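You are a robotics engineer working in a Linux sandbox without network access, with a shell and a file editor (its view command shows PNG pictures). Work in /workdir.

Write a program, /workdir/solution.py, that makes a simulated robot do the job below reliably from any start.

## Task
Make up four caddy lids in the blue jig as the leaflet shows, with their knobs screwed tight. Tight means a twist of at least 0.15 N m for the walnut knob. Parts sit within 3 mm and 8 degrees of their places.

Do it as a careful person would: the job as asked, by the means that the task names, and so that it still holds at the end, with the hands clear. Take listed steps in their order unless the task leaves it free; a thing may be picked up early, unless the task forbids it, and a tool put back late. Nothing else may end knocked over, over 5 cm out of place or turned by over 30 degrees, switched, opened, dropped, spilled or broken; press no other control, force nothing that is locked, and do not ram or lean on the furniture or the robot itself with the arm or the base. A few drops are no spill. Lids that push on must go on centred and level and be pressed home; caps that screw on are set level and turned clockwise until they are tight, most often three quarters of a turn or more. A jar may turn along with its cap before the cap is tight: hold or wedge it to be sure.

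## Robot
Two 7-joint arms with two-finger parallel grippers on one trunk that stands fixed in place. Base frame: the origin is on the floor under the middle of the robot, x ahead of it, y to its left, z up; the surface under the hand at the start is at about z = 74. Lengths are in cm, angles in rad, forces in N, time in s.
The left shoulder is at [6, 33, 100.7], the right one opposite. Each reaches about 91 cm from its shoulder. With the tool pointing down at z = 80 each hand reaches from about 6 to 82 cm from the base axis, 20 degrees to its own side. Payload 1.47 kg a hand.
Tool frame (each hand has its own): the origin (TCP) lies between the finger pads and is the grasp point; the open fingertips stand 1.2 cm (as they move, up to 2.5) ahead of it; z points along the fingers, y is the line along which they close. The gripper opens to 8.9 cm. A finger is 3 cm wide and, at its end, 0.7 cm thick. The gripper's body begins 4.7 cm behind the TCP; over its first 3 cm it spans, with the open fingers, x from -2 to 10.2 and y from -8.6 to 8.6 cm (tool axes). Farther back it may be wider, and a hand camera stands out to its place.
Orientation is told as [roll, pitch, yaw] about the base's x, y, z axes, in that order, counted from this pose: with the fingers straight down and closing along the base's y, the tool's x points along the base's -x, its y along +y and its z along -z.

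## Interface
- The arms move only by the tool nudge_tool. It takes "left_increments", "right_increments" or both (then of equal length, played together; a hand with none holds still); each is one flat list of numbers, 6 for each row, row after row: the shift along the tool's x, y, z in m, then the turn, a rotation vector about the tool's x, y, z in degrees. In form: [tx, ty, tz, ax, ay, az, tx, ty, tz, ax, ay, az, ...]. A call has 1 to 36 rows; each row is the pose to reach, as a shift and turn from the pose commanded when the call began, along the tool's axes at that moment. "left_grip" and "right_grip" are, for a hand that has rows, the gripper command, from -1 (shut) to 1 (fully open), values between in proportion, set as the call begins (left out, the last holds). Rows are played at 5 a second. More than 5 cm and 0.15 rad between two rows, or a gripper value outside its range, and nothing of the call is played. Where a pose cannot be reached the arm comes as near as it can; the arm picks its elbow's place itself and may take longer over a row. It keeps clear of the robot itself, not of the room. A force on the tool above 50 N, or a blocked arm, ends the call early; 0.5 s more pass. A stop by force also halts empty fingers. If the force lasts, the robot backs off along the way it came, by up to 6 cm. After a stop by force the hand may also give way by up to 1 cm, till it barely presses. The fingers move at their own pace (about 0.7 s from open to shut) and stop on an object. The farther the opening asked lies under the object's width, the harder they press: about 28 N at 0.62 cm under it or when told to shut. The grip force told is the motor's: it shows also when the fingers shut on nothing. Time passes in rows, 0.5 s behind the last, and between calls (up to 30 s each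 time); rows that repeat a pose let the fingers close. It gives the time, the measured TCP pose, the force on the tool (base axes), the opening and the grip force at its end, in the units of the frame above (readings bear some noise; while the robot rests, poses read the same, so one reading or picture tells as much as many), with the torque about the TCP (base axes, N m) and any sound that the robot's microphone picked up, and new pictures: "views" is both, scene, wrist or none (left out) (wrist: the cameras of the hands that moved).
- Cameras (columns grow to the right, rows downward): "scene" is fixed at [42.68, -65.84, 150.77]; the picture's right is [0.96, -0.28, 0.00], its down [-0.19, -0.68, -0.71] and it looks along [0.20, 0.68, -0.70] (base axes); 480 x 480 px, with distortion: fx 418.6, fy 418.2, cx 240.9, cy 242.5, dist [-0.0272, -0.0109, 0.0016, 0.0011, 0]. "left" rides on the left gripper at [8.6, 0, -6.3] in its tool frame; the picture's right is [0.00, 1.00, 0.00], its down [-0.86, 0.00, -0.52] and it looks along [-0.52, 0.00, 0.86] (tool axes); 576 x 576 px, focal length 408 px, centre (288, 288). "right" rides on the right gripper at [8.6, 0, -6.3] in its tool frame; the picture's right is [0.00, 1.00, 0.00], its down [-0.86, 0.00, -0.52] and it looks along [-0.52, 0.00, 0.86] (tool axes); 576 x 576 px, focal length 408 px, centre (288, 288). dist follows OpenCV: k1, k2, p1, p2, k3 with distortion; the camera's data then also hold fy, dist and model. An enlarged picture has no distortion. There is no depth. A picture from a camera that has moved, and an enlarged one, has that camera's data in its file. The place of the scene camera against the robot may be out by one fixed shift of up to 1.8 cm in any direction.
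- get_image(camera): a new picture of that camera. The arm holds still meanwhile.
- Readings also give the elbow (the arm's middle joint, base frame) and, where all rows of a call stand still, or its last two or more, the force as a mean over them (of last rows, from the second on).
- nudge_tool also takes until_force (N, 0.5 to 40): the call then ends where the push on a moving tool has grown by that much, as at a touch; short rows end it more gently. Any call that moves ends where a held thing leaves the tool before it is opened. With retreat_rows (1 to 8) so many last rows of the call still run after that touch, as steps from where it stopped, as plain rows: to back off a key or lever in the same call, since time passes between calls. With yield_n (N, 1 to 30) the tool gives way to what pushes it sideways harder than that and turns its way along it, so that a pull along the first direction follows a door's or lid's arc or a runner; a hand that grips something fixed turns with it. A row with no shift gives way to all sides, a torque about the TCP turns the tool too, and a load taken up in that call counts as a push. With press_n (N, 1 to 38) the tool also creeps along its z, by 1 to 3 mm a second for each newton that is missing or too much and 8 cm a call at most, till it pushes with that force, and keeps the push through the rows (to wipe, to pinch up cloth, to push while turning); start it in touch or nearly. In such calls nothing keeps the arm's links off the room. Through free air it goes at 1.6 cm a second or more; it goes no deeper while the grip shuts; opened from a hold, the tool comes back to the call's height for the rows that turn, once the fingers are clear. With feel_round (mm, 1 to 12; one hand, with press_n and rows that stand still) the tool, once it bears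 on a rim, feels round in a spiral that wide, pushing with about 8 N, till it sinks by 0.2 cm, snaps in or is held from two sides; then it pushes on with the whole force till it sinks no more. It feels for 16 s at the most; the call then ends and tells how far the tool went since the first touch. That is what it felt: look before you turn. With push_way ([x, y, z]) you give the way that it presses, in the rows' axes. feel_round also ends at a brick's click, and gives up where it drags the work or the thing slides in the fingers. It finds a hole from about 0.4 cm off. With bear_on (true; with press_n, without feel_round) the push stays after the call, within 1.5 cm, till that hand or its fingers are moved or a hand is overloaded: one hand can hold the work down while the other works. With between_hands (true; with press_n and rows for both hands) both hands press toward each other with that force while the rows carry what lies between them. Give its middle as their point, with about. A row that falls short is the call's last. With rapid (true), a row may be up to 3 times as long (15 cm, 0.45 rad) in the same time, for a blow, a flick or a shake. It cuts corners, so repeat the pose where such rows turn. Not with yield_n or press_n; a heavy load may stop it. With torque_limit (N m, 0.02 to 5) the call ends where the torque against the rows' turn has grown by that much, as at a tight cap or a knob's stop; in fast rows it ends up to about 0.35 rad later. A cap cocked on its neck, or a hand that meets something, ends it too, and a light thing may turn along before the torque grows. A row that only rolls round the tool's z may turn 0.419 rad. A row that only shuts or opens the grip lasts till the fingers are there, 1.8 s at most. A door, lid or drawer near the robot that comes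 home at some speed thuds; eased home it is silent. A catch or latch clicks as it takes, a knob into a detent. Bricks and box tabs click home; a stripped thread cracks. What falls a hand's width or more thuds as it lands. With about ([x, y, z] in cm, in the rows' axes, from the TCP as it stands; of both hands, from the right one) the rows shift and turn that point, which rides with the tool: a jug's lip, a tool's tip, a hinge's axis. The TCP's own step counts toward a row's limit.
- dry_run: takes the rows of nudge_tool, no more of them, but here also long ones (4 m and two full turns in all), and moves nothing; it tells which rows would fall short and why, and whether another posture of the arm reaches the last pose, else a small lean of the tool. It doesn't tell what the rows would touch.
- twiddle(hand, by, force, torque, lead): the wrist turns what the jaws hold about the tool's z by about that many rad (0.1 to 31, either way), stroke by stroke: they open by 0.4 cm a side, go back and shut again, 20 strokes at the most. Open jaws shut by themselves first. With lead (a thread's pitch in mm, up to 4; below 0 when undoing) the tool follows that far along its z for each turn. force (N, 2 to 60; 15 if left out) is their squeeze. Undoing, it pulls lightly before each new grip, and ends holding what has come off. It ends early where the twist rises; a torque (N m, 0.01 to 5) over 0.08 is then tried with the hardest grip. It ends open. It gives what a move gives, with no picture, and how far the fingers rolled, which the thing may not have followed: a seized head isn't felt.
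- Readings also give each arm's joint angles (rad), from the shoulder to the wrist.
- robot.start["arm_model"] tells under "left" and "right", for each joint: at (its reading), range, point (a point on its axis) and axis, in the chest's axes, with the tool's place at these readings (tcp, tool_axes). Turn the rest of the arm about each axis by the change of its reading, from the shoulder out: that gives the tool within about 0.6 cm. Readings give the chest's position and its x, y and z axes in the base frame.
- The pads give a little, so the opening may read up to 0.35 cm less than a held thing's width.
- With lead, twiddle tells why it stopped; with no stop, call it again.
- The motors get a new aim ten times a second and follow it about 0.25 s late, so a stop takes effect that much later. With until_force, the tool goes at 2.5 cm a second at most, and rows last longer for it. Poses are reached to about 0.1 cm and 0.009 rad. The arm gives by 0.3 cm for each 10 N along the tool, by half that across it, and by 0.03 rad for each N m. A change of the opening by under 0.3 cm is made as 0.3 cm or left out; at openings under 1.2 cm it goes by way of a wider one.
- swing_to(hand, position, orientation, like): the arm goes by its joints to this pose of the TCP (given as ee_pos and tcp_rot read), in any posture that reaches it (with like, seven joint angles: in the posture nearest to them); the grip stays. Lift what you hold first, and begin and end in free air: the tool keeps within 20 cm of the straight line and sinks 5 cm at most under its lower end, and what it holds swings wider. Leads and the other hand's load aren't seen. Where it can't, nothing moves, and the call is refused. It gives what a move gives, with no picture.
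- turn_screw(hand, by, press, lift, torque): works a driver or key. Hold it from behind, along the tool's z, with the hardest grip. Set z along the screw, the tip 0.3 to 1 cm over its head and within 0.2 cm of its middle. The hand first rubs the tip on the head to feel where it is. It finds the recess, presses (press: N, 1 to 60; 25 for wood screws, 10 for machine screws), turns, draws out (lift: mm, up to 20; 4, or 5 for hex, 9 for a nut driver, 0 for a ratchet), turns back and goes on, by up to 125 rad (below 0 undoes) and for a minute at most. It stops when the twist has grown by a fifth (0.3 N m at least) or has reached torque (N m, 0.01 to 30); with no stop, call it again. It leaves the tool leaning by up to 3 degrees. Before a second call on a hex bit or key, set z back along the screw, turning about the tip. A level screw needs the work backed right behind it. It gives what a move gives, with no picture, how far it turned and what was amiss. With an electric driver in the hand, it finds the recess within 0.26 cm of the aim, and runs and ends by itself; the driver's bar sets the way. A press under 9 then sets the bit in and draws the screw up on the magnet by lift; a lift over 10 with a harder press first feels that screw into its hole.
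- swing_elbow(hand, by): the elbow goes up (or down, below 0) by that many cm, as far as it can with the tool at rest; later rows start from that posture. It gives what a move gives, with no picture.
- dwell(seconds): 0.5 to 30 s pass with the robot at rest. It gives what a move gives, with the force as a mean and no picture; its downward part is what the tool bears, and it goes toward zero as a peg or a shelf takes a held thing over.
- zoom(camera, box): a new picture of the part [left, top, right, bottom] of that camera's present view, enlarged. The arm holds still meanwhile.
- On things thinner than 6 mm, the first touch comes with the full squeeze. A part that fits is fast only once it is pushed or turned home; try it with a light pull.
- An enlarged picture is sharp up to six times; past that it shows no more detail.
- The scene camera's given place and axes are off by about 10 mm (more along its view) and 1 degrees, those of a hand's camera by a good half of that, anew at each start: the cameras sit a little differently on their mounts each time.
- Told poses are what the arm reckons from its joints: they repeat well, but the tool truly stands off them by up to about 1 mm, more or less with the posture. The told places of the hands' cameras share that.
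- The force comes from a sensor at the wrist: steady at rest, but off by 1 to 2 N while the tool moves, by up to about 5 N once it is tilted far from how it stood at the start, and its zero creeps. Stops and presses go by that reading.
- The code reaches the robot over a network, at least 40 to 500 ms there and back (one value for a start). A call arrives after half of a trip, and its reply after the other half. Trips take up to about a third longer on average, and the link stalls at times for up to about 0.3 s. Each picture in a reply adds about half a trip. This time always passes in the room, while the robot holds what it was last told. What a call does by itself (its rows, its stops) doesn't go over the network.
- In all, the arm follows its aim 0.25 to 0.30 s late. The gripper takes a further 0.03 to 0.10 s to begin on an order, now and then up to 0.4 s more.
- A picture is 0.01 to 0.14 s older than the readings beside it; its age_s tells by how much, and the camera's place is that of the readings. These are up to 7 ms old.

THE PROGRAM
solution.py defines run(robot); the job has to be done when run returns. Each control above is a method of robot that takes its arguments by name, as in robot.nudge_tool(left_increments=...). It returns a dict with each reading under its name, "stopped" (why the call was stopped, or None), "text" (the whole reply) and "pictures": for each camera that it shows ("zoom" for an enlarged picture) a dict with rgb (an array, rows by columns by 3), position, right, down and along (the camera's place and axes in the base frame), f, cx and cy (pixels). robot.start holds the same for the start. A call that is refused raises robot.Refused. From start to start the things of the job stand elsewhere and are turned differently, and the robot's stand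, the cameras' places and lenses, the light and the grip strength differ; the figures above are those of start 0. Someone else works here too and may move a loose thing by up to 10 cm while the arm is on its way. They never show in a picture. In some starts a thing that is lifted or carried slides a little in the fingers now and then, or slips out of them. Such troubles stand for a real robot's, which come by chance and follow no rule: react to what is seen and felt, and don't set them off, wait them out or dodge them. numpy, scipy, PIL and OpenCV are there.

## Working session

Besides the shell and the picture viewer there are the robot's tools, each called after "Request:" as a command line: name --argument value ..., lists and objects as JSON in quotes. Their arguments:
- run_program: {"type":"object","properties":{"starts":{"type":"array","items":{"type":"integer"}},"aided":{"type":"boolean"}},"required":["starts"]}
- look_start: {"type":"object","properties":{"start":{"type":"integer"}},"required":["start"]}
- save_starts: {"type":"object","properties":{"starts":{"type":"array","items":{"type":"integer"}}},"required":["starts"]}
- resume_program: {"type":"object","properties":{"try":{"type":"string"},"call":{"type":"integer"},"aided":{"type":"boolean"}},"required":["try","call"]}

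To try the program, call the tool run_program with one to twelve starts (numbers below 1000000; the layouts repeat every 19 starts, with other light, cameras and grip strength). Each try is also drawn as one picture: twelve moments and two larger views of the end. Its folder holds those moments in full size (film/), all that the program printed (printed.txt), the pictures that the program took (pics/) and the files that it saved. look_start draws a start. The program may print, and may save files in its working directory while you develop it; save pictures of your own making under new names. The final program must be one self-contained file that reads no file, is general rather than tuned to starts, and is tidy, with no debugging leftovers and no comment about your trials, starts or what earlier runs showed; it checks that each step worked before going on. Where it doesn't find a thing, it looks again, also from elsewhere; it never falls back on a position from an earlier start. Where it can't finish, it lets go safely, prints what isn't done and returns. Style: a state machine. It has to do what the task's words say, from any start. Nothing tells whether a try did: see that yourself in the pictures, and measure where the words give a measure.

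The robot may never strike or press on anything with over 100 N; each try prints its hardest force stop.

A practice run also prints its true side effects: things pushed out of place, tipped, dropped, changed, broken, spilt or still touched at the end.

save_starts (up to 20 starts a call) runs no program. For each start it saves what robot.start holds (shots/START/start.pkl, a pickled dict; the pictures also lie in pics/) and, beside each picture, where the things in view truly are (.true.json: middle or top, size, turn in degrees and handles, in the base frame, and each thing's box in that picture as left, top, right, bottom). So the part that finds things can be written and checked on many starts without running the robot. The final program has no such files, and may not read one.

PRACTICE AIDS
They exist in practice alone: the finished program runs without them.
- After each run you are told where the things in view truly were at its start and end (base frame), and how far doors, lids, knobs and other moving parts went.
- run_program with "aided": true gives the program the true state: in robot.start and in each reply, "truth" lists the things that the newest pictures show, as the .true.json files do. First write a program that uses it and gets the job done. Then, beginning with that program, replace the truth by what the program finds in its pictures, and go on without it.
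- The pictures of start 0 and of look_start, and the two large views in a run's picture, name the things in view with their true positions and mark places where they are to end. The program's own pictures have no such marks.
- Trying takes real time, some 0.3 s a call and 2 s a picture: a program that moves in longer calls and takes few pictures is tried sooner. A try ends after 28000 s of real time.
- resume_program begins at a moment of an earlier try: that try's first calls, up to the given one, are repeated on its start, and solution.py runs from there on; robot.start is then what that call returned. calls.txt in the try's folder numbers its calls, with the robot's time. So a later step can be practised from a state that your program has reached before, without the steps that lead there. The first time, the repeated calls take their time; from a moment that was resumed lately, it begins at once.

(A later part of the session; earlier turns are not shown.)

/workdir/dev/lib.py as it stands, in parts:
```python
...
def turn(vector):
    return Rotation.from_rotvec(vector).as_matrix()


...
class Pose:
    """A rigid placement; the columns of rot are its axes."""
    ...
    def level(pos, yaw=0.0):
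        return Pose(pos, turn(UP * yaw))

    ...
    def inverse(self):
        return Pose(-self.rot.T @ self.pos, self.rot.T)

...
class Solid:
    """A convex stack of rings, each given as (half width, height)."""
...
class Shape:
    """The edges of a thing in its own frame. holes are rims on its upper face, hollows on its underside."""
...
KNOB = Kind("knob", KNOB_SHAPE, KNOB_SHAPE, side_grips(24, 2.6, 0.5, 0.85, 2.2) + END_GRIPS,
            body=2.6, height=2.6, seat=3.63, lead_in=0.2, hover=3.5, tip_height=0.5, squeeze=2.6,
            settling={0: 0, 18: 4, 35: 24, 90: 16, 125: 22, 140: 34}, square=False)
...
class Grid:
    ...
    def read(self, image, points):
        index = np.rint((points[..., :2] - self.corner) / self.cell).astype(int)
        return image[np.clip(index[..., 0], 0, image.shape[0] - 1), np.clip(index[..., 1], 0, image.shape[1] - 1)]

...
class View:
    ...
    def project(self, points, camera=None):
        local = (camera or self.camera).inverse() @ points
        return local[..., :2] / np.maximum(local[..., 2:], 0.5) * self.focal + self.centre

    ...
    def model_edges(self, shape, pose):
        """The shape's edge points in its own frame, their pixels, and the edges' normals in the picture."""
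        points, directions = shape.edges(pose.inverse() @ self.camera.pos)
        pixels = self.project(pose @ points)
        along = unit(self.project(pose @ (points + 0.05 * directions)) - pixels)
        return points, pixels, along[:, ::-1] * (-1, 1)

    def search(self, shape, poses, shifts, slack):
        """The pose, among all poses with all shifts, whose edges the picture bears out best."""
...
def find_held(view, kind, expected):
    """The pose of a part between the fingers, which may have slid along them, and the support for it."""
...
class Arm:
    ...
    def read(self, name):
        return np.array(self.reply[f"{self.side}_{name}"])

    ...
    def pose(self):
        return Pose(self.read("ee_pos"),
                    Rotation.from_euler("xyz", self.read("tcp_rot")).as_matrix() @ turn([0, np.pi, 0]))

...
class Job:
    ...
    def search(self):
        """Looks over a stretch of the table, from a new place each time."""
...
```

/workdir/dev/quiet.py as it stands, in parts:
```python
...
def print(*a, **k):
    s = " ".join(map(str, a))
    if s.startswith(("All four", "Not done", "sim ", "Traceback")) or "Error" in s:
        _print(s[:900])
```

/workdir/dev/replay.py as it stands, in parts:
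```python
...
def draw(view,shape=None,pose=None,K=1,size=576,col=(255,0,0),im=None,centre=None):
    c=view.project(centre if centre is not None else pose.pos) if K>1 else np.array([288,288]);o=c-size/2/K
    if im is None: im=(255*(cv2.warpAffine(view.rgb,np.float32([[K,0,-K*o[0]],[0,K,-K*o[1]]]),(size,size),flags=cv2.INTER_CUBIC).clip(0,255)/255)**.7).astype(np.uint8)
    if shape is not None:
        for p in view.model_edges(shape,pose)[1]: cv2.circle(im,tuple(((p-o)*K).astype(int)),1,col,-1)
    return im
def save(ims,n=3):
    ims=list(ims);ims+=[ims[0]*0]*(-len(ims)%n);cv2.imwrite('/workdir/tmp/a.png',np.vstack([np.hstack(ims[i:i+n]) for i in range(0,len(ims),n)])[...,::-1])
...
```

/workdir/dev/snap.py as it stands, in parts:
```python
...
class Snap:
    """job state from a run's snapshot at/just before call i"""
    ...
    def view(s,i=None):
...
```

```bash
cd /workdir; cat dev/lib.py; sed -n 1,60p src/60_plan.py; cat > tmp/kn.py <<'E'
import re,glob,numpy as np
for f in sorted(glob.glob('runs/01[238]*/trace.txt')):
    L=open(f).read().split('\n');out=[]
    for i,l in enumerate(L):
        m=re.match(r'\s+find_held knob \[(.*?)\] \[(.*?)\] (.*)',l)
        if not m or ' insert' not in L[i+3]: continue
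        p=np.array(m[1].split(),float)
        ch=next((x for x in L[i::-1] if ' choose ' in x),'')
        h=re.search(r'insert h (\S+)',L[i+3])[1]
        out.append(f"{'L' if 'left' in ch else 'R'} {p[0]:.2f},{p[2]:.2f} h{h}")
    print(f[5:-10],' | '.join(out[:5]))
E
python tmp/kn.py
```

```text
"""Makes up four caddy lids in the blue jig: cores, seals, bamboo tops, then knobs screwed tight.

Lengths are in cm and angles in rad, in the robot's base frame unless a name says otherwise.
"""
from contextlib import suppress
from dataclasses import dataclass, replace
from functools import cached_property
from itertools import combinations, product
from operator import attrgetter, itemgetter

import cv2
import numpy as np
from scipy.optimize import least_squares, linear_sum_assignment
from scipy.spatial.transform import Rotation

TABLE = 74.0
UP = np.array([0.0, 0.0, 1.0])
QUARTER = np.pi / 2


# ---------------------------------------------------------------- poses

def wrap(angle, period=2 * np.pi):
    return (angle + period / 2) % period - period / 2


def turn(vector):
    return Rotation.from_rotvec(vector).as_matrix()


def turn_vector(matrix):
    return Rotation.from_matrix(matrix).as_rotvec()


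def unit(vectors):
    return vectors / (np.linalg.norm(vectors, axis=-1, keepdims=True) + 1e-9)


class Pose:
    """A rigid placement; the columns of rot are its axes."""

    def __init__(self, pos=(0, 0, 0), rot=None):
        self.pos = np.array(pos, float)
        self.rot = np.eye(3) if rot is None else np.array(rot, float)

    @staticmethod
    def level(pos, yaw=0.0):
        return Pose(pos, turn(UP * yaw))

    @staticmethod
    def tool(pos, yaw, pitch=0.0, roll=0.0):
        """A hand pointing down and turned by yaw. Its closing line slopes by roll; pitch lifts the camera's side."""
        return Pose(pos, turn(UP * yaw) @ turn([roll, 0, 0]) @ turn([0, pitch + np.pi, 0]))

    def __matmul__(self, other):
        if isinstance(other, Pose):
            return Pose(self.pos + self.rot @ other.pos, self.rot @ other.rot)
        return np.asarray(other) @ self.rot.T + self.pos

    def inverse(self):
        return Pose(-self.rot.T @ self.pos, self.rot.T)

    def shifted(self, shift):
        return Pose(self.pos + shift, self.rot)

    def nudged(self, step):
        """Shifted and turned along its own axes by the six numbers of step."""
        return self @ Pose(step[:3], turn(np.array(step[3:], float)))

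    def spun(self, angle, centre):
        """Turned about the plumb line through centre."""
        spin = turn(UP * angle)
        return Pose(centre + spin @ (self.pos - centre), spin @ self.rot)

    def backed(self, distance):
        """Drawn back along its own z."""
        return self.shifted(-distance * self.rot[:, 2])

    def at_height(self, z):
        return Pose([*self.pos[:2], z], self.rot)

    @property
    def yaw(self):
        return np.arctan2(-self.rot[0, 1], self.rot[1, 1])

    @property
    def tilt(self):
        return np.arccos(np.clip(self.rot[2, 2], -1, 1))


class Setback(Exception):
    """A step did not work out."""


class OutOfReach(Setback):
    """The arm has no way to a pose."""


def apart(a, b):
    """Horizontal distance between two poses."""
    return np.linalg.norm((a.pos - b.pos)[:2])


# ---------------------------------------------------------------- shapes

def polygon(sides, half, z):
    """Corners, anticlockwise, of a square of that half width or of a circle of that radius."""
    angles = (np.arange(sides) + 0.5) * 2 * np.pi / sides
    radius = half * np.sqrt(2) if sides == 4 else half
    return np.column_stack([radius * np.cos(angles), radius * np.sin(angles), np.full(sides, z)])


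def edge_samples(start, end, face_a, face_b, sharp, spacing=0.6):
    """Rows of point, direction, the normals of the two faces, and whether a crease shows."""
    count = max(1, round(np.linalg.norm(end - start) / spacing))
    return [np.r_[start + (end - start) * (k + 0.5) / count, unit(end - start), face_a, face_b, sharp]
            for k in range(count)]


class Solid:
    """A convex stack of rings, each given as (half width, height)."""

    def __init__(self, sides, *rings):
        self.rings = np.array([polygon(sides, *ring) for ring in rings])
        following = np.roll(self.rings, -1, axis=1)
        walls = unit(np.cross(following[:-1] - self.rings[:-1], self.rings[1:] - self.rings[:-1]))
        faces = np.concatenate([np.tile(-UP, (1, sides, 1)), walls, np.tile(UP, (1, sides, 1))])
        self.normals = faces.reshape(-1, 3)
        self.offsets = (faces * np.concatenate([self.rings[:1], self.rings])).sum(2).ravel()
        self.samples = []
        for i, k in product(range(len(rings)), range(sides)):
            top = i == len(rings) - 1
            self.samples += edge_samples(self.rings[i, k], following[i, k], faces[i, k], faces[i + 1, k],
                                         top or i == 0 or sides == 4)
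            if not top and rings[i + 1][1] - rings[i][1] > 0.3:
                self.samples += edge_samples(self.rings[i, k], self.rings[i + 1, k], walls[i, k - 1],
                                             walls[i, k], False, spacing=0.35)

    def hides(self, points, eye):
        gap = self.offsets - points @ self.normals.T
        rate = (eye - points) @ self.normals.T
        crossing = gap / np.where(np.abs(rate) < 1e-9, 1e-9, rate)
        enters = np.where(rate < 0, crossing, 0).max(1)
        leaves = np.where(rate >= 0, crossing, 1).min(1)
        return leaves - enters > 0.002


class Shape:
    """The edges of a thing in its own frame. holes are rims on its upper face, hollows on its underside."""
    signed = False

    def __init__(self, *solids, holes=(), hollows=()):
        self.solids, self.holes = solids, holes
        samples = [row for solid in solids for row in solid.samples]
        for rims, face in ((holes, UP), (hollows, -UP)):
            for rim in rims:
                for start, end in zip(rim, np.roll(rim, -1, axis=0)):
                    samples += edge_samples(start, end, face, face, True)
        self.samples = np.array(samples)
        self.corners = np.concatenate([solid.rings.reshape(-1, 3) for solid in solids])

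    def edges(self, eye):
        """Points and directions of the edges that show from eye."""
        points = self.samples[:, :3]
        first, second = ((unit(eye - points) * self.samples[:, k:k + 3]).sum(1) for k in (6, 9))
        shows = (first * second < 0) | ((np.minimum(first, second) > 0.1) & (self.samples[:, 12] > 0))
        for solid in self.solids:
            shows[shows] = ~solid.hides(points[shows], eye)
        return points[shows], self.samples[shows, 3:6]


class JigShape:
    """The outlines of the jig's blue body; its origin is at the height of the pockets' floor."""
    signed = True
    FLOOR, DEPTH, CHAMFER = 0.8, 0.7, 0.12
    BODY, PLATE, LABEL, POCKET = (8.53, 8.53), (9.0, 11.5), (0.81, 2.51), (2.265, 2.265)
    POCKETS = np.array([(x, y, 0.0) for x, y in product((4.8, -4.8), (4.8, -4.8))])
    PALE_PATCHES = [np.array(list(product((-x, x), ys, zs))) for x, ys, zs in (
        (9.2, (8.5, 11.7), (-0.8, 0)), (9.2, (-8.5, -11.7), (-0.8, 0)), (0.95, (-2.65, 2.65), (0.7, 0.75)))]

    def __init__(self):
        body, label = self.outline((0, 0, 0), self.BODY, 1, 15), self.outline((0, 0, 0), self.LABEL, -1, 7)
        pockets = [row for centre in self.POCKETS for row in self.outline(centre, self.POCKET, -1, 7)]
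        self.points, self.outward = np.array(body + label + pockets).transpose(1, 0, 2)
        self.on_body, self.on_label, _ = np.repeat(np.eye(3, dtype=bool), (len(body), len(label), len(pockets)), 1)

    @staticmethod
    def outline(centre, halves, sign, count):
        rows = []
        for axis, side, share in product((0, 1), (1, -1), np.linspace(-0.75, 0.75, count)):
            normal, along = np.eye(3)[axis] * side, np.eye(3)[1 - axis]
            rows.append((centre + normal * halves[axis] + along * halves[1 - axis] * share, normal * sign))
        return rows

    def edges(self, eye):
        """Where the blue ends as seen from eye; the blue lies to the left of each direction."""
        faces_eye = ((eye - self.points) * self.outward).sum(1) > 0
        heights = np.where(self.on_label, self.DEPTH + 0.03, np.where(faces_eye, 0, self.DEPTH - self.CHAMFER))
        shows = ~(self.on_body & faces_eye & (self.outward[:, 0] != 0))
        return (self.points + np.outer(heights, UP))[shows], np.cross(UP, self.outward)[shows]

    def pattern(self, yaw, cell):
        """A top view, 1 on the blue and 0 elsewhere, with NaN outside the jig's surroundings."""
        steps = np.arange(-round(15 / cell), round(15 / cell) + 1) * cell
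        x, y = np.meshgrid(steps, steps, indexing="ij")
        local = np.abs(np.dstack([x, y]) @ turn(UP * yaw)[:2, :2])
        blue = (local < self.BODY).all(2) & ~(local < self.LABEL).all(2)
        blue &= ~(np.abs(local - self.POCKETS[0, :2]) < self.POCKET).all(2)
        return np.where((local < np.add(self.BODY, 1.5)).all(2), blue, np.nan)


JIG = JigShape()


def core_solids(z):
    """Base, step and stud of a core whose underside is at z."""
    return (Solid(4, (2.2, z + 0.08), (2.2, z + 1.38)), Solid(4, (1.8, z + 1.38), (1.8, z + 2.1), (1.66, z + 2.29)),
            Solid(8, (0.3, z + 2.29), (0.3, z + 3.58), (0.21, z + 3.7)))


@dataclass(frozen=True)
class Grip:
    """Two opposite faces that the fingers can close on. The frame's y runs through their middles."""
    frame: Pose
    width: float
    halves: tuple       # the faces' half sizes along the frame's x and z
    cost: float = 0.0


def side_grips(count, width, half, low, high):
    return [Grip(Pose.level(UP * (low + high) / 2, yaw), width, (half, (high - low) / 2))
            for yaw in np.arange(count) * 2 * np.pi / count]


@dataclass(frozen=True, eq=False)
class Kind:
    """A kind of part. Its frame's origin is the middle of its underside, and heights count from there."""
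    name: str
    shape: Shape        # on its own
    seated: Shape       # as it shows on the parts that went in before it
    grips: list         # the usual one first
    body: float         # height without the stud
    height: float       # height with the stud
    seat: float         # how far over the pocket's floor it comes to rest
    lead_in: float      # how far over its seat it may first touch
    hover: float        # how far back from its seat it lets the camera see past it
    tip_height: float   # the fingertips' lowest point
    squeeze: float      # how far under its width the fingers are asked to go
    settling: dict      # by tilt in degrees, the cost of letting it go so: low where it ends upright
    square: bool = True

    @property
    def width(self):
        return self.grips[0].width

    @property
    def middle(self):
        return UP * self.body / 2

    def cost_of_tilt(self, tilt):
        return np.interp(np.degrees(tilt), list(self.settling), list(self.settling.values()))


CORE_SHAPE = Shape(*core_solids(0))
RING, LID = Solid(4, (2.55, 0), (2.55, 0.5)), Solid(4, (2.8, 0), (2.8, 1.2))
KNOB_SHAPE = Shape(Solid(24, (0.87, 0), (0.87, 0.4)), Solid(24, (0.87, 0.4), (1.3, 0.85), (1.3, 2.2), (1.03, 2.6)),
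                   hollows=[polygon(12, 0.37, 0)])
WALL_GRIPS = [Grip(Pose.level(UP * 0.25, yaw) @ Pose((0, side * 2.2, 0)), 0.7, (0.6, 0.25), cost=1.5)
              for yaw, side in product(np.arange(4) * QUARTER, (1, -1))]
END_GRIPS = [Grip(Pose(UP * 1.3, turn([side * QUARTER, 0, 0])), 2.6, (0.6, 0.6), cost=1.0) for side in (1, -1)]

CORE = Kind("core", CORE_SHAPE, CORE_SHAPE, side_grips(4, 4.4, 2.2, 0.08, 1.38),
            body=2.3, height=3.7, seat=0.0, lead_in=0.7, hover=7.0, tip_height=0.8, squeeze=1.6,
            settling={0: 0, 50: 4, 70: 13, 98: 13, 110: 25})
SEAL = Kind("seal", Shape(RING, holes=[polygon(4, 1.845, 0.5)]), Shape(RING, core_solids(-1.4)[2]),
            side_grips(4, 5.1, 2.55, 0, 0.5) + WALL_GRIPS,
            body=0.5, height=0.5, seat=1.4, lead_in=0.9, hover=6.0, tip_height=-0.4, squeeze=0.7,
            settling={0: 0, 65: 5, 90: 13, 115: 5, 180: 0})
TOP = Kind("top", Shape(LID, holes=[polygon(12, 0.4, 1.2)], hollows=[polygon(4, 1.9, 0)]),
           Shape(LID, core_solids(-1.9)[2]), side_grips(4, 5.6, 2.8, 0, 1.2),
           body=1.2, height=1.2, seat=1.9, lead_in=1.8, hover=6.0, tip_height=0.25, squeeze=1.2,
           settling={0: 0, 70: 6, 80: 12, 95: 13, 103: 30})
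KNOB = Kind("knob", KNOB_SHAPE, KNOB_SHAPE, side_grips(24, 2.6, 0.5, 0.85, 2.2) + END_GRIPS,
            body=2.6, height=2.6, seat=3.63, lead_in=0.2, hover=3.5, tip_height=0.5, squeeze=2.6,
            settling={0: 0, 18: 4, 35: 24, 90: 16, 125: 22, 140: 34}, square=False)
KINDS = (CORE, SEAL, TOP, KNOB)
RAILS = 1.5          # height of the rails on which the seals are laid out
THREAD = 0.53        # how far a knob sinks from the thread's start till it is tight
PITCH = 0.1          # how far it sinks in one turn

# ---------------------------------------------------------------- pictures

class Grid:
    """Cells on a level plane in front of the robot; rows run along x and columns along y."""

    def __init__(self, cell):
        self.cell = cell
        self.corner = np.array([12.0, -85.0])
        self.x, self.y = np.meshgrid(np.arange(12, 115, cell), np.arange(-85, 85, cell), indexing="ij")

    def points(self, z):
        return np.dstack([self.x, self.y, np.full_like(self.x, z)])

    def place(self, index):
        return self.corner + np.asarray(index) * self.cell

    def read(self, image, points):
        index = np.rint((points[..., :2] - self.corner) / self.cell).astype(int)
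        return image[np.clip(index[..., 0], 0, image.shape[0] - 1), np.clip(index[..., 1], 0, image.shape[1] - 1)]

    def round(self, point, radius):
        return np.hypot(self.x - point[0], self.y - point[1]) < radius

    def disc(self, radius, hole=0.0):
        steps = np.arange(-round(radius / self.cell), round(radius / self.cell) + 1) * self.cell
        distance = np.hypot(*np.meshgrid(steps, steps))
        return ((distance <= radius) & (distance >= hole)).astype(np.uint8)


GRID = Grid(0.3)


class View:
    """A picture with its camera. mount corrects the camera's told place; bench is the table's colour."""
    DIRECTIONS = 8

    def __init__(self, picture, mount=np.zeros(6), bench=None):
        self.rgb = picture["rgb"].astype(np.float32)
        self.focal = picture["f"]
        self.centre = np.array([picture["cx"], picture["cy"]]) - 0.5
        self.told = Pose(picture["position"], np.column_stack([picture[k] for k in ("right", "down", "along")]))
        self.camera = self.told.nudged(mount)
        self.bench = bench
        self.clear = np.zeros(self.rgb.shape[:2], np.uint8)
        self.clear[3:-3, 3:-3] = 1
        self.strengths = {}

    def project(self, points, camera=None):
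        local = (camera or self.camera).inverse() @ points
        return local[..., :2] / np.maximum(local[..., 2:], 0.5) * self.focal + self.centre

    def index(self, pixels):
        pixels = np.clip(np.rint(pixels), 0, np.array(self.clear.shape[::-1]) - 1).astype(int)
        return pixels[..., 1], pixels[..., 0]

    def shows(self, points):
        return self.clear[self.index(self.project(points))] > 0
< truncated lines 348-1701 >
...      arm, kind = plan.arm, plan.part.kind
        spot = plan.put @ self.held @ kind.middle
        self.see_held()
        for _, rest in self.planner.rests(kind, self.held, plan.opening):
            put = Pose.level([*spot[:2], TABLE], plan.put.yaw) @ rest
            if self.planner.allows(arm, put, plan.opening):
                plan.put = put
                break
        arm.follow(arm.path(arm.aim, plan.put.shifted(UP * 6), 2.0))
        if arm.lower(plan.put.shifted(UP * 1.0), 5, 0.5) > 1.2:
            self.bench.bare &= ~GRID.round(spot, 2.5)
            raise Setback("the place on the table is taken")
        gap = (plan.put @ hand_points(plan.opening))[:, 2].min() - TABLE
        arm.lower(plan.put.shifted(-UP * min(0.5, gap - 0.1)), 4, 0.15)
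        self.let_go()
        self.lose_track(spot)
        return self.choose

    def let_go(self):
        """Opens the fingers and draws the hand back."""
        arm = self.busy
        arm.grip(arm.opening + 1.2)
        self.held = None
        clear = arm.aim.shifted(UP * 2.5)
        arm.play(arm.path(arm.aim, clear, 1.0) + arm.path(clear, clear.backed(LOOK_BACK - 2.5), 2.5))

    # -------- states: putting it in

    def align(self):
        """Finds the held part and its seat in one picture, so that the camera's errors cancel."""
        plan = self.plan
        arm, kind = plan.arm, plan.part.kind
        view, made_out = self.see_held()
        if not made_out or abs(arm.opening - kind.width) > 0.25:
            raise Setback(f"the {kind.name} does not lie properly in the fingers")
        seat, yaw = self.see_seat(view), (arm.pose @ self.held).yaw
        self.seat = Pose.level(seat.pos, yaw + (wrap(seat.yaw - yaw, QUARTER) if kind.square else 0))
        goal = self.seat @ self.held.inverse()
        if (room(goal.shifted(UP * 0.15) @ hand_points(plan.opening), self.bench.boxes()) <= 0
                or not arm.reaches(goal, 0.3) or (kind is KNOB and (plan.put.inverse() @ goal).tilt > 0.1)):
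            raise Setback(f"the {kind.name} has slid too far in the fingers")
        return self.insert

    def see_seat(self, view):
        plan = self.plan
        arm, kind = plan.arm, plan.part.kind
        expected = seat_of(arm.jig, plan.pocket, kind)
        self.bench.hide_stacks(view, arm.jig, but=plan.pocket)
        if kind is CORE:
            jig, support = fit([view], JIG, arm.jig, (0.2, 0.2, 0.04, 0.001, 0.001, 0.005))
            seat = seat_of(jig, plan.pocket, kind)
        else:
            under = KINDS[KINDS.index(kind) - 1]
            pose, support = find_seated(view, under, seat_of(arm.jig, plan.pocket, under), 0.2)
            seat = pose.shifted(UP * (kind.seat - under.seat))
        return seat if support > 0.4 and apart(seat, expected) < 0.35 else expected

    def insert(self):
        """Lowers the part until it bears, and feels for the way in if it stands too high."""
        arm, kind = self.plan.arm, self.plan.part.kind
        goal = self.seat @ self.held.inverse()
        if arm.lower(goal.shifted(UP * (kind.lead_in + 0.6)), 8, 0.5) < 0.3:
            arm.lower(goal.shifted(-UP * 0.5), 3 if kind is KNOB else 6, 0.15)
        for _ in range(2):
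            if 0.25 < self.height_over_seat() < kind.lead_in + 0.3 and kind is not KNOB and arm.pressing:
                arm.feel_round(8)
        self.confirm_hold()
        if not -0.35 < self.height_over_seat() < (0.45 if kind is KNOB else 0.3):
            return self.retry
        return self.start_thread if kind is KNOB else self.release

    def retry(self):
        self.attempts += 1
        if self.attempts > 2:
            raise Setback(f"the {self.plan.part.kind.name} does not go in")
        return self.carry

    def release(self):
        """Lets go, and confirms in a picture that the part lies where it belongs."""
        arm, kind = self.plan.arm, self.plan.part.kind
        self.let_go()
        pose, support = find_seated(arm.look(), kind, self.seat, 0.6)
        if support < 0.45 or not sits(kind, pose, self.seat):
            raise Setback(f"the {kind.name} does not sit in its place")
        self.count_in(self.plan.pocket)
        return self.choose

    # -------- states: screwing a knob on

    def stroke(self, angle, **options):
        """Turns the hand about the knob's axis; a negative angle screws on, and then the hand sinks with the knob."""
        arm = self.plan.arm
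        count = int(np.ceil(abs(angle) / (0.4 if arm.aim.tilt > np.pi - 0.008 else 0.14)))
        return arm.play([arm.aim.spun(part, self.seat.pos).shifted(UP * PITCH * min(part, 0) / (2 * np.pi))
                         for part in np.linspace(0, angle, count + 1)[1:]], **options)

    def new_grip(self):
        """Lets go of the knob, winds the wrist back and takes the knob again."""
        arm = self.plan.arm
        arm.grip(KNOB.width + 1.2)
        self.stroke(self.planner.scope(arm, arm.aim, self.seat.pos, 1))
        self.idle_twist = (self.idle_twist + self.twist()) / 2
        arm.grip(0)
        self.confirm_hold()

    def twist(self):
        """The wrist's torque about the knob's axis, in N m."""
        arm = self.plan.arm
        return arm.read("moment")[2] + np.cross((arm.pose.pos - self.seat.pos) / 100, arm.read("force"))[2]

    def start_thread(self):
        """Turns the knob on, then lifts a little: if the thread has caught, the lid comes along."""
        plan = self.plan
        arm = plan.arm
        arm.go(arm.aim.shifted(-UP * 0.07))
        self.stroke(-self.planner.scope(arm, arm.aim, self.seat.pos, -1), torque_limit=0.1)
        bearing, height = arm.aim, arm.pose.pos[2]
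        arm.go(bearing.at_height(height + 0.55), 0.15)
        view = arm.look()
        view.blank(Pose(self.seat.pos + UP * 0.3) @ (KNOB.shape.corners * 1.25))
        caught = find_rise(view, seat_of(arm.jig, plan.pocket, TOP)) > (arm.pose.pos[2] - height) / 2
        arm.go(bearing, 0.15)
        self.confirm_hold()
        if caught:
            self.held = None
            arm.grip(KNOB.width + 1.2)
            arm.go(grasp(KNOB, self.seat, arm.aim.yaw, plan.pitch))
            return self.screw
        self.stroke(self.planner.scope(arm, arm.aim, self.seat.pos, 1))
        self.held = self.held or in_hand(self.seat, arm.pose)
        return self.retry

    def screw(self):
        """Strokes until the twist rises."""
        arm, turned = self.plan.arm, 0.0
        while turned < 2 * np.pi * (THREAD / PITCH + 3):
            self.new_grip()
            scope = self.planner.scope(arm, arm.aim, self.seat.pos, -1)
            if scope < 0.3:
                break
            if self.stroke(-scope, torque_limit=0.1):
                return self.tighten
            turned += scope
        raise Setback("the knob does not come tight")

    def tighten(self):
        """Turns on in small steps until the knob bears the aimed twist, or the fingers can give no more."""
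        arm, twists, borne = self.plan.arm, [0.0, 0.0], [0.0]
        while max(borne) < AIMED_TWIST and len(borne) - np.argmax(borne) < 12:
            if self.planner.scope(arm, arm.aim, self.seat.pos, -1) < 0.2:
                self.new_grip()
            self.stroke(-0.12)
            twists.append(self.twist() - self.idle_twist)
            borne.append(np.mean(twists[-3:]))
        if max(borne) < 0.1:
            self.attempts += 1
            if self.attempts > 5:
                raise Setback("the knob does not come tight")
            return self.screw
        self.twists[self.plan.pocket] = max(borne)
        self.seat = seat_of(arm.jig, self.plan.pocket, KNOB).shifted(-UP * THREAD)
        return self.release

    # -------- states: setbacks and the end

    def recover(self):
        """Frees the hand after a setback, and has the place of the mishap looked at."""
        plan, arm = self.plan, self.busy
        if self.planner is None:
            return self.locate_jig if self.fruitless < 3 else self.finish
        if plan:
            self.planner.failed += [(plan.arm, plan.take), (plan.arm, plan.put)]
        if self.held and arm.pressing:
            _, put = self.planner.set_down(arm, plan.part.kind, self.held, plan.opening, arm.aim)
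            if put is None:
                return self.finish
            self.plan = replace(plan, put=put, pocket=None)
            return self.carry
        if plan and self.bench.missing():
            self.lose_track(arm.pose @ (2 * UP))
        self.plan = None
        if arm.aim.pos[2] < 86:
            self.let_go()
        self.held = None
        return self.choose

    def finish(self):
        """Puts down what a hand may still hold, and clears the table."""
        arm = self.busy
        if arm and arm.pressing:
            if self.held:
                arm.lower(arm.aim.at_height(TABLE), 5, 0.5)
            self.let_go()
        for arm in self.arms:
            if self.busy in (arm, None):
                self.park(arm)

    def report(self):
        stacks = self.bench.stacks if self.bench else [0] * len(JIG.POCKETS)
        undone = [f"{kind.name} of lid {pocket + 1}" for pocket, count in enumerate(stacks) for kind in KINDS[count:]]
        undone += [f"tightening of lid {pocket + 1}" for pocket, twist in self.twists.items() if twist < TIGHT]
        print("Not done: " + ", ".join(undone) if undone else "All four lids are made up and tight.")
        for pocket, twist in sorted(self.twists.items()):
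            print(f"The knob of lid {pocket + 1} bore {twist:.3f} N m.")


def run(robot):
    Job(robot).run()


# ---------------------------------------------------------------- planning

PITCHES = np.radians([0, 6, -6, 10, -10, 15, -15, 22, -22, 30, -30, 38, 46, 52, 58])
FINGER_ROOM = 1.6       # how much wider than a part the fingers open to take it
LOOK_BACK = 8.0         # how far back along the fingers a part is looked at before it is taken
AWKWARD = 8.0           # the cost from which it may pay to set a part down nearer first
FIRST_TURN = 1.6        # the least turn that a knob is given before the fingers first let go


@dataclass
class Plan:
    """Which arm takes which part, and the tool's poses to take it and to put it down."""
    cost: float
    arm: Arm
    part: Part
    take: Pose
    put: Pose
    width: float            # of what the fingers close on
    opening: float          # with which they come down
    pocket: int = None      # None where the part is put down on the table
    pitch: float = 0.0      # how the hand leans over the pocket


def in_hand(part, take):
    """A part's pose in the frame of the tool that takes it, with its y turned to the closing line."""
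    held = take.inverse() @ part
    return held @ Pose.level((0, 0, 0), held.inverse().yaw)


class Planner:
    """Weighs the ways of taking a part and putting it down by reach, room and lean."""

    def __init__(self, bench, arms):
        self.bench, self.arms = bench, arms
        self.failed = []

    def crowding(self, pose, hand, boxes):
        """How hemmed in the hand is at a pose and on its way there; infinite if it does not fit."""
        gap = min(self.bench.tall_gap(pose.backed(back) @ hand) for back in (0, LOOK_BACK / 2, LOOK_BACK))
        low = room(pose @ np.concatenate([hand, WRIST]), boxes) if gap > 0.5 else 0
        return 3 * max(0, 1.2 - low) + 2 * max(0, 2 - gap) if low > 0.3 else np.inf

    def strain(self, arm, pose):
        """How awkward a pose is for the arm; infinite if it cannot be taken."""
        if not (arm.reaches(pose, 0.6) and arm.reaches(pose.backed(LOOK_BACK), 0.3)):
            return np.inf
        out = np.linalg.norm((pose.backed(10).pos - arm.shoulder)[:2])
        misgivings = sum(other is arm and apart(tried, pose) < 2 and np.trace(tried.rot.T @ pose.rot) > 2.7
                         for other, tried in self.failed)
        askew = np.linalg.norm(pose.rot[:2, 2]) - pose.rot[:2, 2] @ unit((pose.pos - arm.shoulder)[:2])
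        return (0.6 * max(0, 3 - arm.slack(pose)) + 0.1 * max(0, 35 - out) + 3 * misgivings ** 2 + 2 * askew ** 2
                + 3 * max(0, abs(arm.swing(pose) - np.pi) - 2.5) + 2 * max(0, -arm.sign * arm.bearing(pose.pos) - 0.7))

    def allows(self, arm, pose, opening, part=None):
        """Whether the arm can take this pose, with room for the hand among all things but this part."""
        return self.strain(arm, pose) + self.crowding(pose, hand_points(opening), self.bench.boxes(part)) < np.inf

    def scope(self, arm, pose, axis, way):
012_start1 L -0.15,-0.00 h0.21 | R -0.24,0.06 h0.23 | R -0.27,0.12 h0.23 | R 0.14,0.12 h0.19
012_start2 R -0.27,0.07 h0.27 | R -0.07,0.16 h0.19 | R -0.20,0.20 h0.38 | R -0.02,0.23 h0.35
012_start23 R -0.19,0.15 h0.23 | L -0.12,0.14 h0.14 | L -0.17,0.23 h0.22
012_start3 R -0.22,0.18 h0.29 | R -0.02,0.02 h0.20 | R -0.22,0.03 h0.26 | R -0.04,0.01 h0.19 | L -0.15,-0.08 h0.17
012_start6 R -0.22,0.02 h0.24 | R -0.08,0.03 h0.23 | R -0.16,-0.00 h0.18 | L -0.15,0.22 h0.25
012_start7 R -0.21,0.18 h0.24 | R -0.25,0.09 h0.20 | R -0.22,0.04 h0.08 | R -0.15,-0.00 h0.17
012_start8 
012_start9 R -0.18,0.05 h0.22 | R -0.11,-0.06 h0.22 | R -0.09,0.05 h0.19 | R -0.02,0.04 h0.20
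013_start10 R -0.04,0.18 h0.20 | R -0.09,0.05 h0.09 | R -0.13,0.03 h0.09 | L -0.19,0.04 h0.20
013_start11 R 0.03,0.04 h0.07 | R -0.05,0.17 h0.15 | R -0.10,0.05 h0.26 | R -0.05,0.00 h0.55 | R 0.04,0.02 h0.56
013_start13 R -0.08,0.02 h0.11 | R 0.09,0.05 h0.10 | R -0.05,0.02 h0.22
013_start14 R -0.07,0.01 h0.10 | R 0.16,0.03 h0.05 | L -0.02,0.03 h0.09 | R -0.06,0.04 h0.19
013_start16 
013_start17 R -0.20,0.01 h0.23 | R 0.02,0.05 h0.16 | L 0.05,0.14 h0.07
013_start18 R -0.18,-0.02 h0.29 | R -0.01,0.06 h0.07 | R -0.14,0.03 h0.17 | R 0.15,0.26 h0.17 | R -0.12,0.06 h0.21
013_start4 L -0.03,0.04 h0.09 | R -0.06,0.07 h0.07 | R 0.03,0.08 h0.05 | R -0.05,0.09 h0.04
018_start1000 R -0.21,0.16 h0.17 | R -0.23,-0.03 h0.13 | R -0.04,-0.00 h0.11 | R -0.05,0.04 h0.23
018_start1001 R -0.29,-0.01 h0.20 | R -0.08,0.19 h0.22 | R -0.22,-0.00 h0.16 | R -0.05,0.05 h0.19
018_start1002 R -0.06,0.01 h0.22 | R -0.10,0.16 h0.22 | R -0.04,0.02 h0.16 | L 0.01,0.05 h0.16
018_start1003 R -0.22,0.04 h0.24 | R -0.17,0.04 h0.12 | R -0.06,0.06 h0.09 | L -0.19,0.17 h0.20
018_start1004 R -0.01,0.24 h0.28 | R 0.04,0.03 h0.02 | R 0.11,-0.05 h0.01 | L -0.02,0.09 h0.12
018_start1005 R -0.15,0.31 h0.19 | R 0.01,0.11 h0.24 | R -0.06,0.15 h0.19 | L 0.05,-0.01 h0.13
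018_start1006 R -0.44,0.19 h0.32 | R -0.07,0.05 h0.84 | R -0.01,0.04 h0.89 | R -0.12,0.03 h1.96 | R 0.06,0.03 h1.05
018_start1007 R -0.01,0.04 h0.11 | L -0.27,0.03 h0.25 | L -0.13,0.03 h0.29 | R 0.11,0.01 h0.03
018_start1011 R -0.16,0.01 h0.05 | R -0.14,-0.00 h0.18
018_start1015 R -0.14,0.04 h0.30 | R -0.15,0.17 h0.33 | R -0.01,0.04 h0.18 | L -0.15,0.03 h0.14
018_start1017 R -0.38,-0.14 h0.13 | R -0.12,-0.01 h0.21 | R -0.01,0.04 h0.11 | L -0.20,-0.00 h0.13
018_start1018 R -0.19,0.07 h0.14 | R -0.11,0.02 h0.17 | R -0.18,0.06 h0.18 | R 0.00,0.05 h0.25
```

```bash
cd /workdir; cat > tmp/kv.py <<'E'
from snap import *
import re
def cases(run):
    L=open(f'/workdir/runs/{run}/trace.txt').read().split('\n')
    for i,l in enumerate(L):
        m=re.match(r'\s+find_held knob \[(.*?)\] \[(.*?)\] (.*)',l)
        if m and ' align' in L[i+2] and ' take' in L[i-2]:
            yield int(re.search(r'#(\d+)',L[i+2])[1]),np.array(L[i-2].split('held [')[1].split(']')[0].split(),float),np.array(m[1].split(),float),L[i+3]
def load(run,n):
    s=Snap(run,n,'choose');v=s.view(n);return s,v
if __name__=='__main__':
    ims=[]
    for run,k in (('018_start1006',0),('018_start1017',0),('018_start1001',0),('018_start1005',0),('018_start1004',2),('018_start1007',0)):
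        n,held,sl,ins=list(cases(run))[k]
        s,v=load(run,n);arm=s.arm
        e=arm.pose@Pose(held,turn([0,np.pi,0]))
        p,sup=find_held(v,KNOB,e);print(run,n,held,sl,(e.inverse()@p).pos,sup,arm.mount[:3],np.degrees(arm.mount[3:]))
        c=e@KNOB.middle
        im=draw(v,KNOB.shape,e,K=3.5,centre=c);im=draw(v,KNOB.shape,p,K=3.5,centre=c,im=im,col=(0,255,0));ims.append(im)
    save(ims)
E
OMP_NUM_THREADS=1 PYTHONPATH=dev:tmp:$PYTHONPATH python tmp/kv.py
```

```text
018_start1006 276 [0. 0. 3.] [-0.44  0.    0.19] [-0.43  0.    0.17] 0.8055555555555556 [ 0.24  0.23 -0.31] [ 0.54 -0.39  0.09]
018_start1017 269 [0.   0.   2.98] [-0.38 -0.02 -0.14] [-0.38 -0.02 -0.14] 0.8 [ 0.04 -0.06  0.37] [-0.13 -0.04  0.02]
018_start1001 307 [0.   0.   2.98] [-0.29  0.01 -0.01] [-0.28  0.01 -0.01] 0.8108108108108109 [ 0.23 -0.12 -0.44] [0.44 0.3  0.1 ]
018_start1005 304 [0.   0.   2.98] [-0.15  0.03  0.31] [-0.15  0.03  0.31] 0.7714285714285715 [ 0.31 -0.03  0.94] [ 0.1  -0.13 -0.82]
018_start1004 386 [-0.43  0.    3.24] [ 0.11  0.03 -0.05] [ 0.11  0.03 -0.03] 0.9411764705882353 [-0.44  0.07 -1.55] [ 0.66 -0.35  0.08]
018_start1007 248 [0.   0.   3.02] [-0.01 -0.01  0.04] [-0.   -0.01  0.04] 0.7560975609756098 [-0.24  0.08 -1.18] [ 0.02 -0.61 -0.2 ]
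```

View /workdir/tmp/a.png

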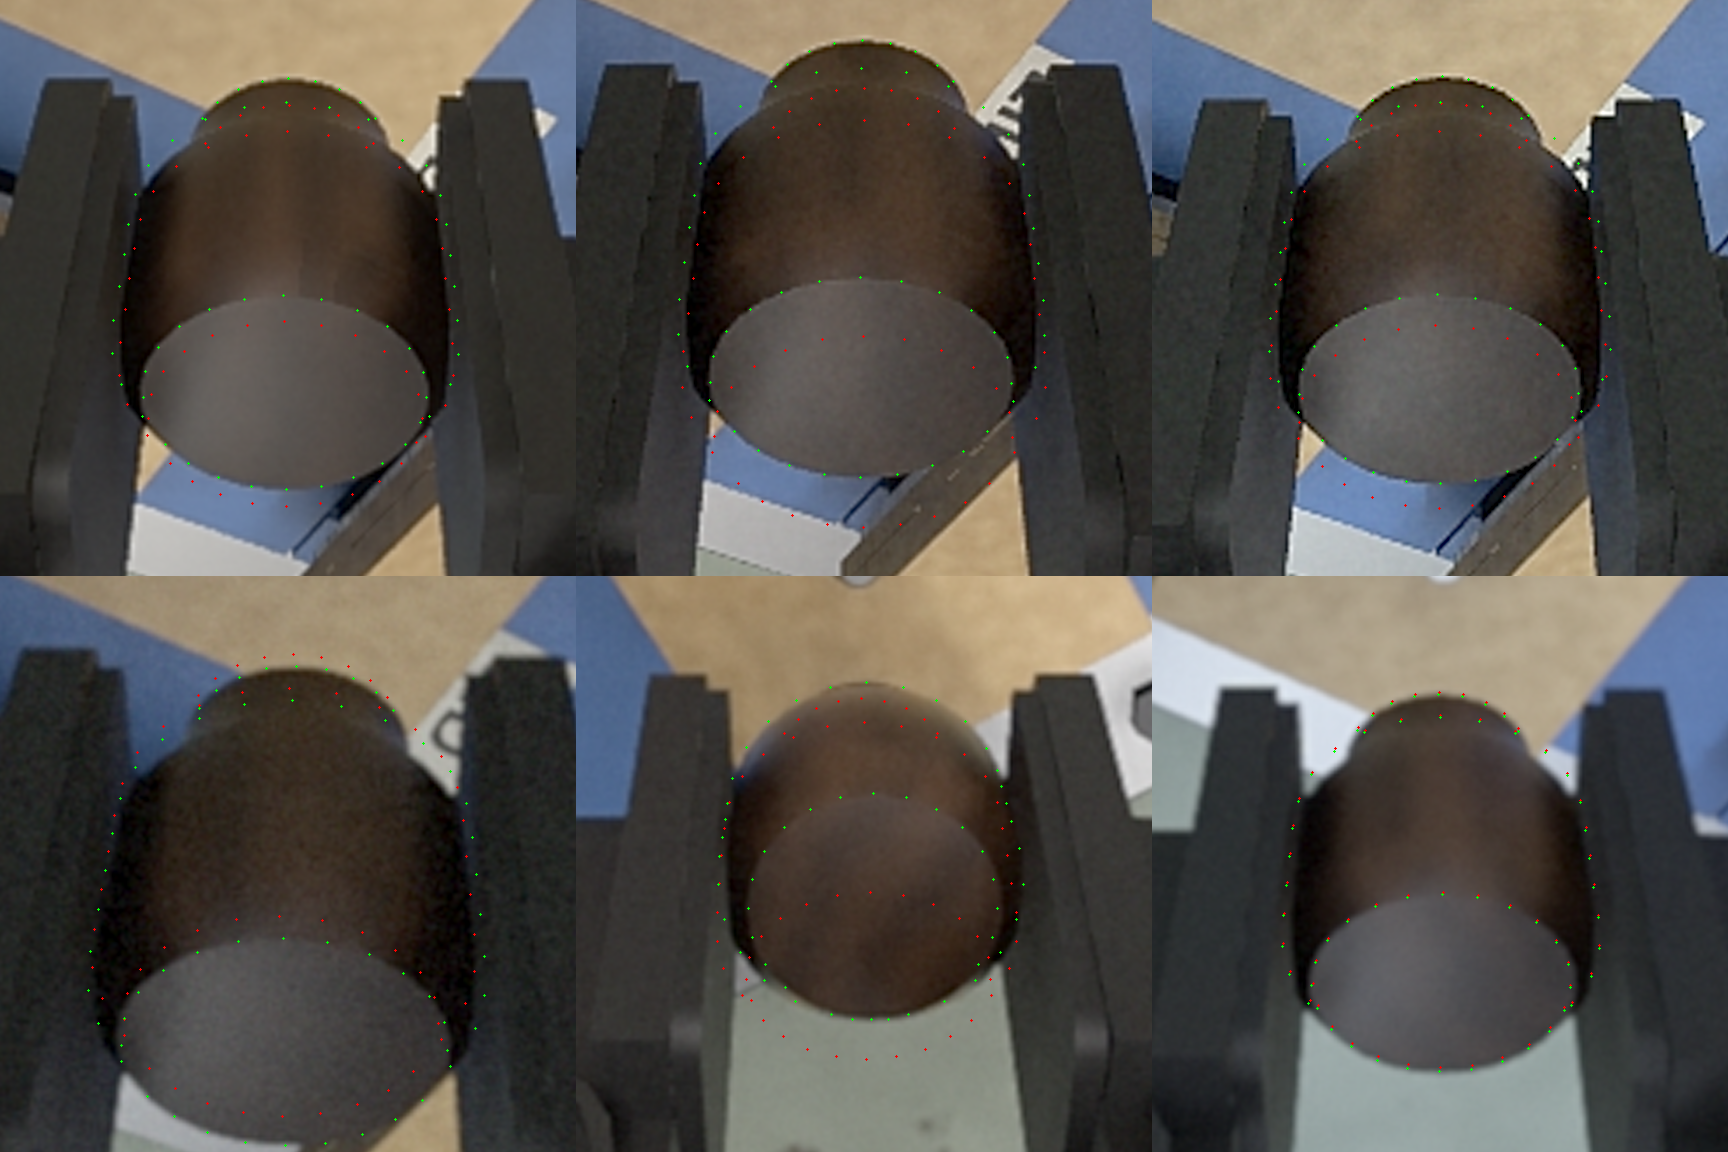

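```bash
cd /workdir; cat > tmp/kcollect.py <<'E'
from kv import *
import glob
out=[]
for d in sorted(glob.glob('/workdir/runs/01[38]*/snaps.pkl')):
    run=d.split('/')[3]
    try:
        for n,held,sl,ins in cases(run):
            s,v=load(run,n);arm=s.arm;pl=s.job.plan
            L=open(f'/workdir/runs/{run}/trace.txt').read().split('\n')
            i=next(i for i,l in enumerate(L) if f'#{n}-' in l and ' align' in l)
            ch=next(x for x in L[i::-1] if ' choose ' in x)
            if 'ASTRAY' in ch or ' insert' not in ins: continue
            pocket=int(ch.split('pocket ')[1].split()[0])
            e=Pose.level(arm.pose@held,arm.pose.yaw)
            n2=int(re.search(r'#\d+-(\d+)',ins)[1]);r=s.log[n2-1][2]
            touch=np.array(r[arm.side+'_ee_pos'])
            v.rgb=v.rgb.astype(np.uint8)
            out.append(dict(run=run,n=n,view=v,e=e,hand=arm.pose,jig=arm.jig,pocket=pocket,touch=touch,Fz=r[arm.side+'_force'][2],side=arm.side,h=float(re.search(r'h (\S+)',ins)[1])))
    except Exception as x: print(run,repr(x))
pickle.dump(out,open('/workdir/tmp/knobs.pkl','wb'));print(len(out))
E
OMP_NUM_THREADS=1 PYTHONPATH=dev:tmp:$PYTHONPATH python tmp/kcollect.py | tail
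```

```text
80
```

```bash
cd /workdir; cat > tmp/kfit.py <<'E'
from snap import *
C=[c for c in pickle.load(open('/workdir/tmp/knobs.pkl','rb')) if c['h']<.45]
for c in C: c['view'].rgb=c['view'].rgb.astype(np.float32)
def shape(q,n=48):
    r0,z0,z1,z2,r3=q
    return Shape(Solid(n,(r0,0),(r0,z0)),Solid(n,(r0,z0),(1.3,z1),(1.3,z2),(r3,2.6)))
if __name__=='__main__':
    q=np.array([.87,.4,.85,2.2,1.03])
    S=shape(q,24)
    for c in C:
        c['p'],_=find_held(c['view'],KNOB,c['e']);c['view'].strengths.clear()
    pickle.dump([c['p'] for c in C],open('/workdir/tmp/kp.pkl','wb'))
    # mean picture, warped to a common knob-centred camera, for level hands
    acc=[];
    for c in C:
        v,p=c['view'],c['p']
        if c['hand'].tilt<np.pi-.02: continue
        k=p@np.array([[0,0,2.6],[-.87,0,0]]);a,b=v.project(k)
        M=cv2.estimateAffinePartial2D(np.float32([a,b]),np.float32([[400,640],[400,100]]))[0]
        im=cv2.warpAffine(v.rgb,M,(800,850),flags=cv2.INTER_CUBIC);acc.append(im)
        last=(M,v,p)
    m=np.mean(acc,0);print(len(acc))
    im=(255*(m.clip(0,255)/160).clip(0,1)**.6).astype(np.uint8);im2=im.copy()
    M,v,p=last
    for x in v.model_edges(KNOB.shape,p)[1]: cv2.circle(im2,tuple((M@np.r_[x,1]).astype(int)),2,(0,255,0),-1)
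    save([im,im2],2)
E
time OMP_NUM_THREADS=1 PYTHONPATH=dev:tmp:$PYTHONPATH python tmp/kfit.py | tail
```

```text
63
real	0m14.762s
user	0m13.579s
sys	0m1.849s
```

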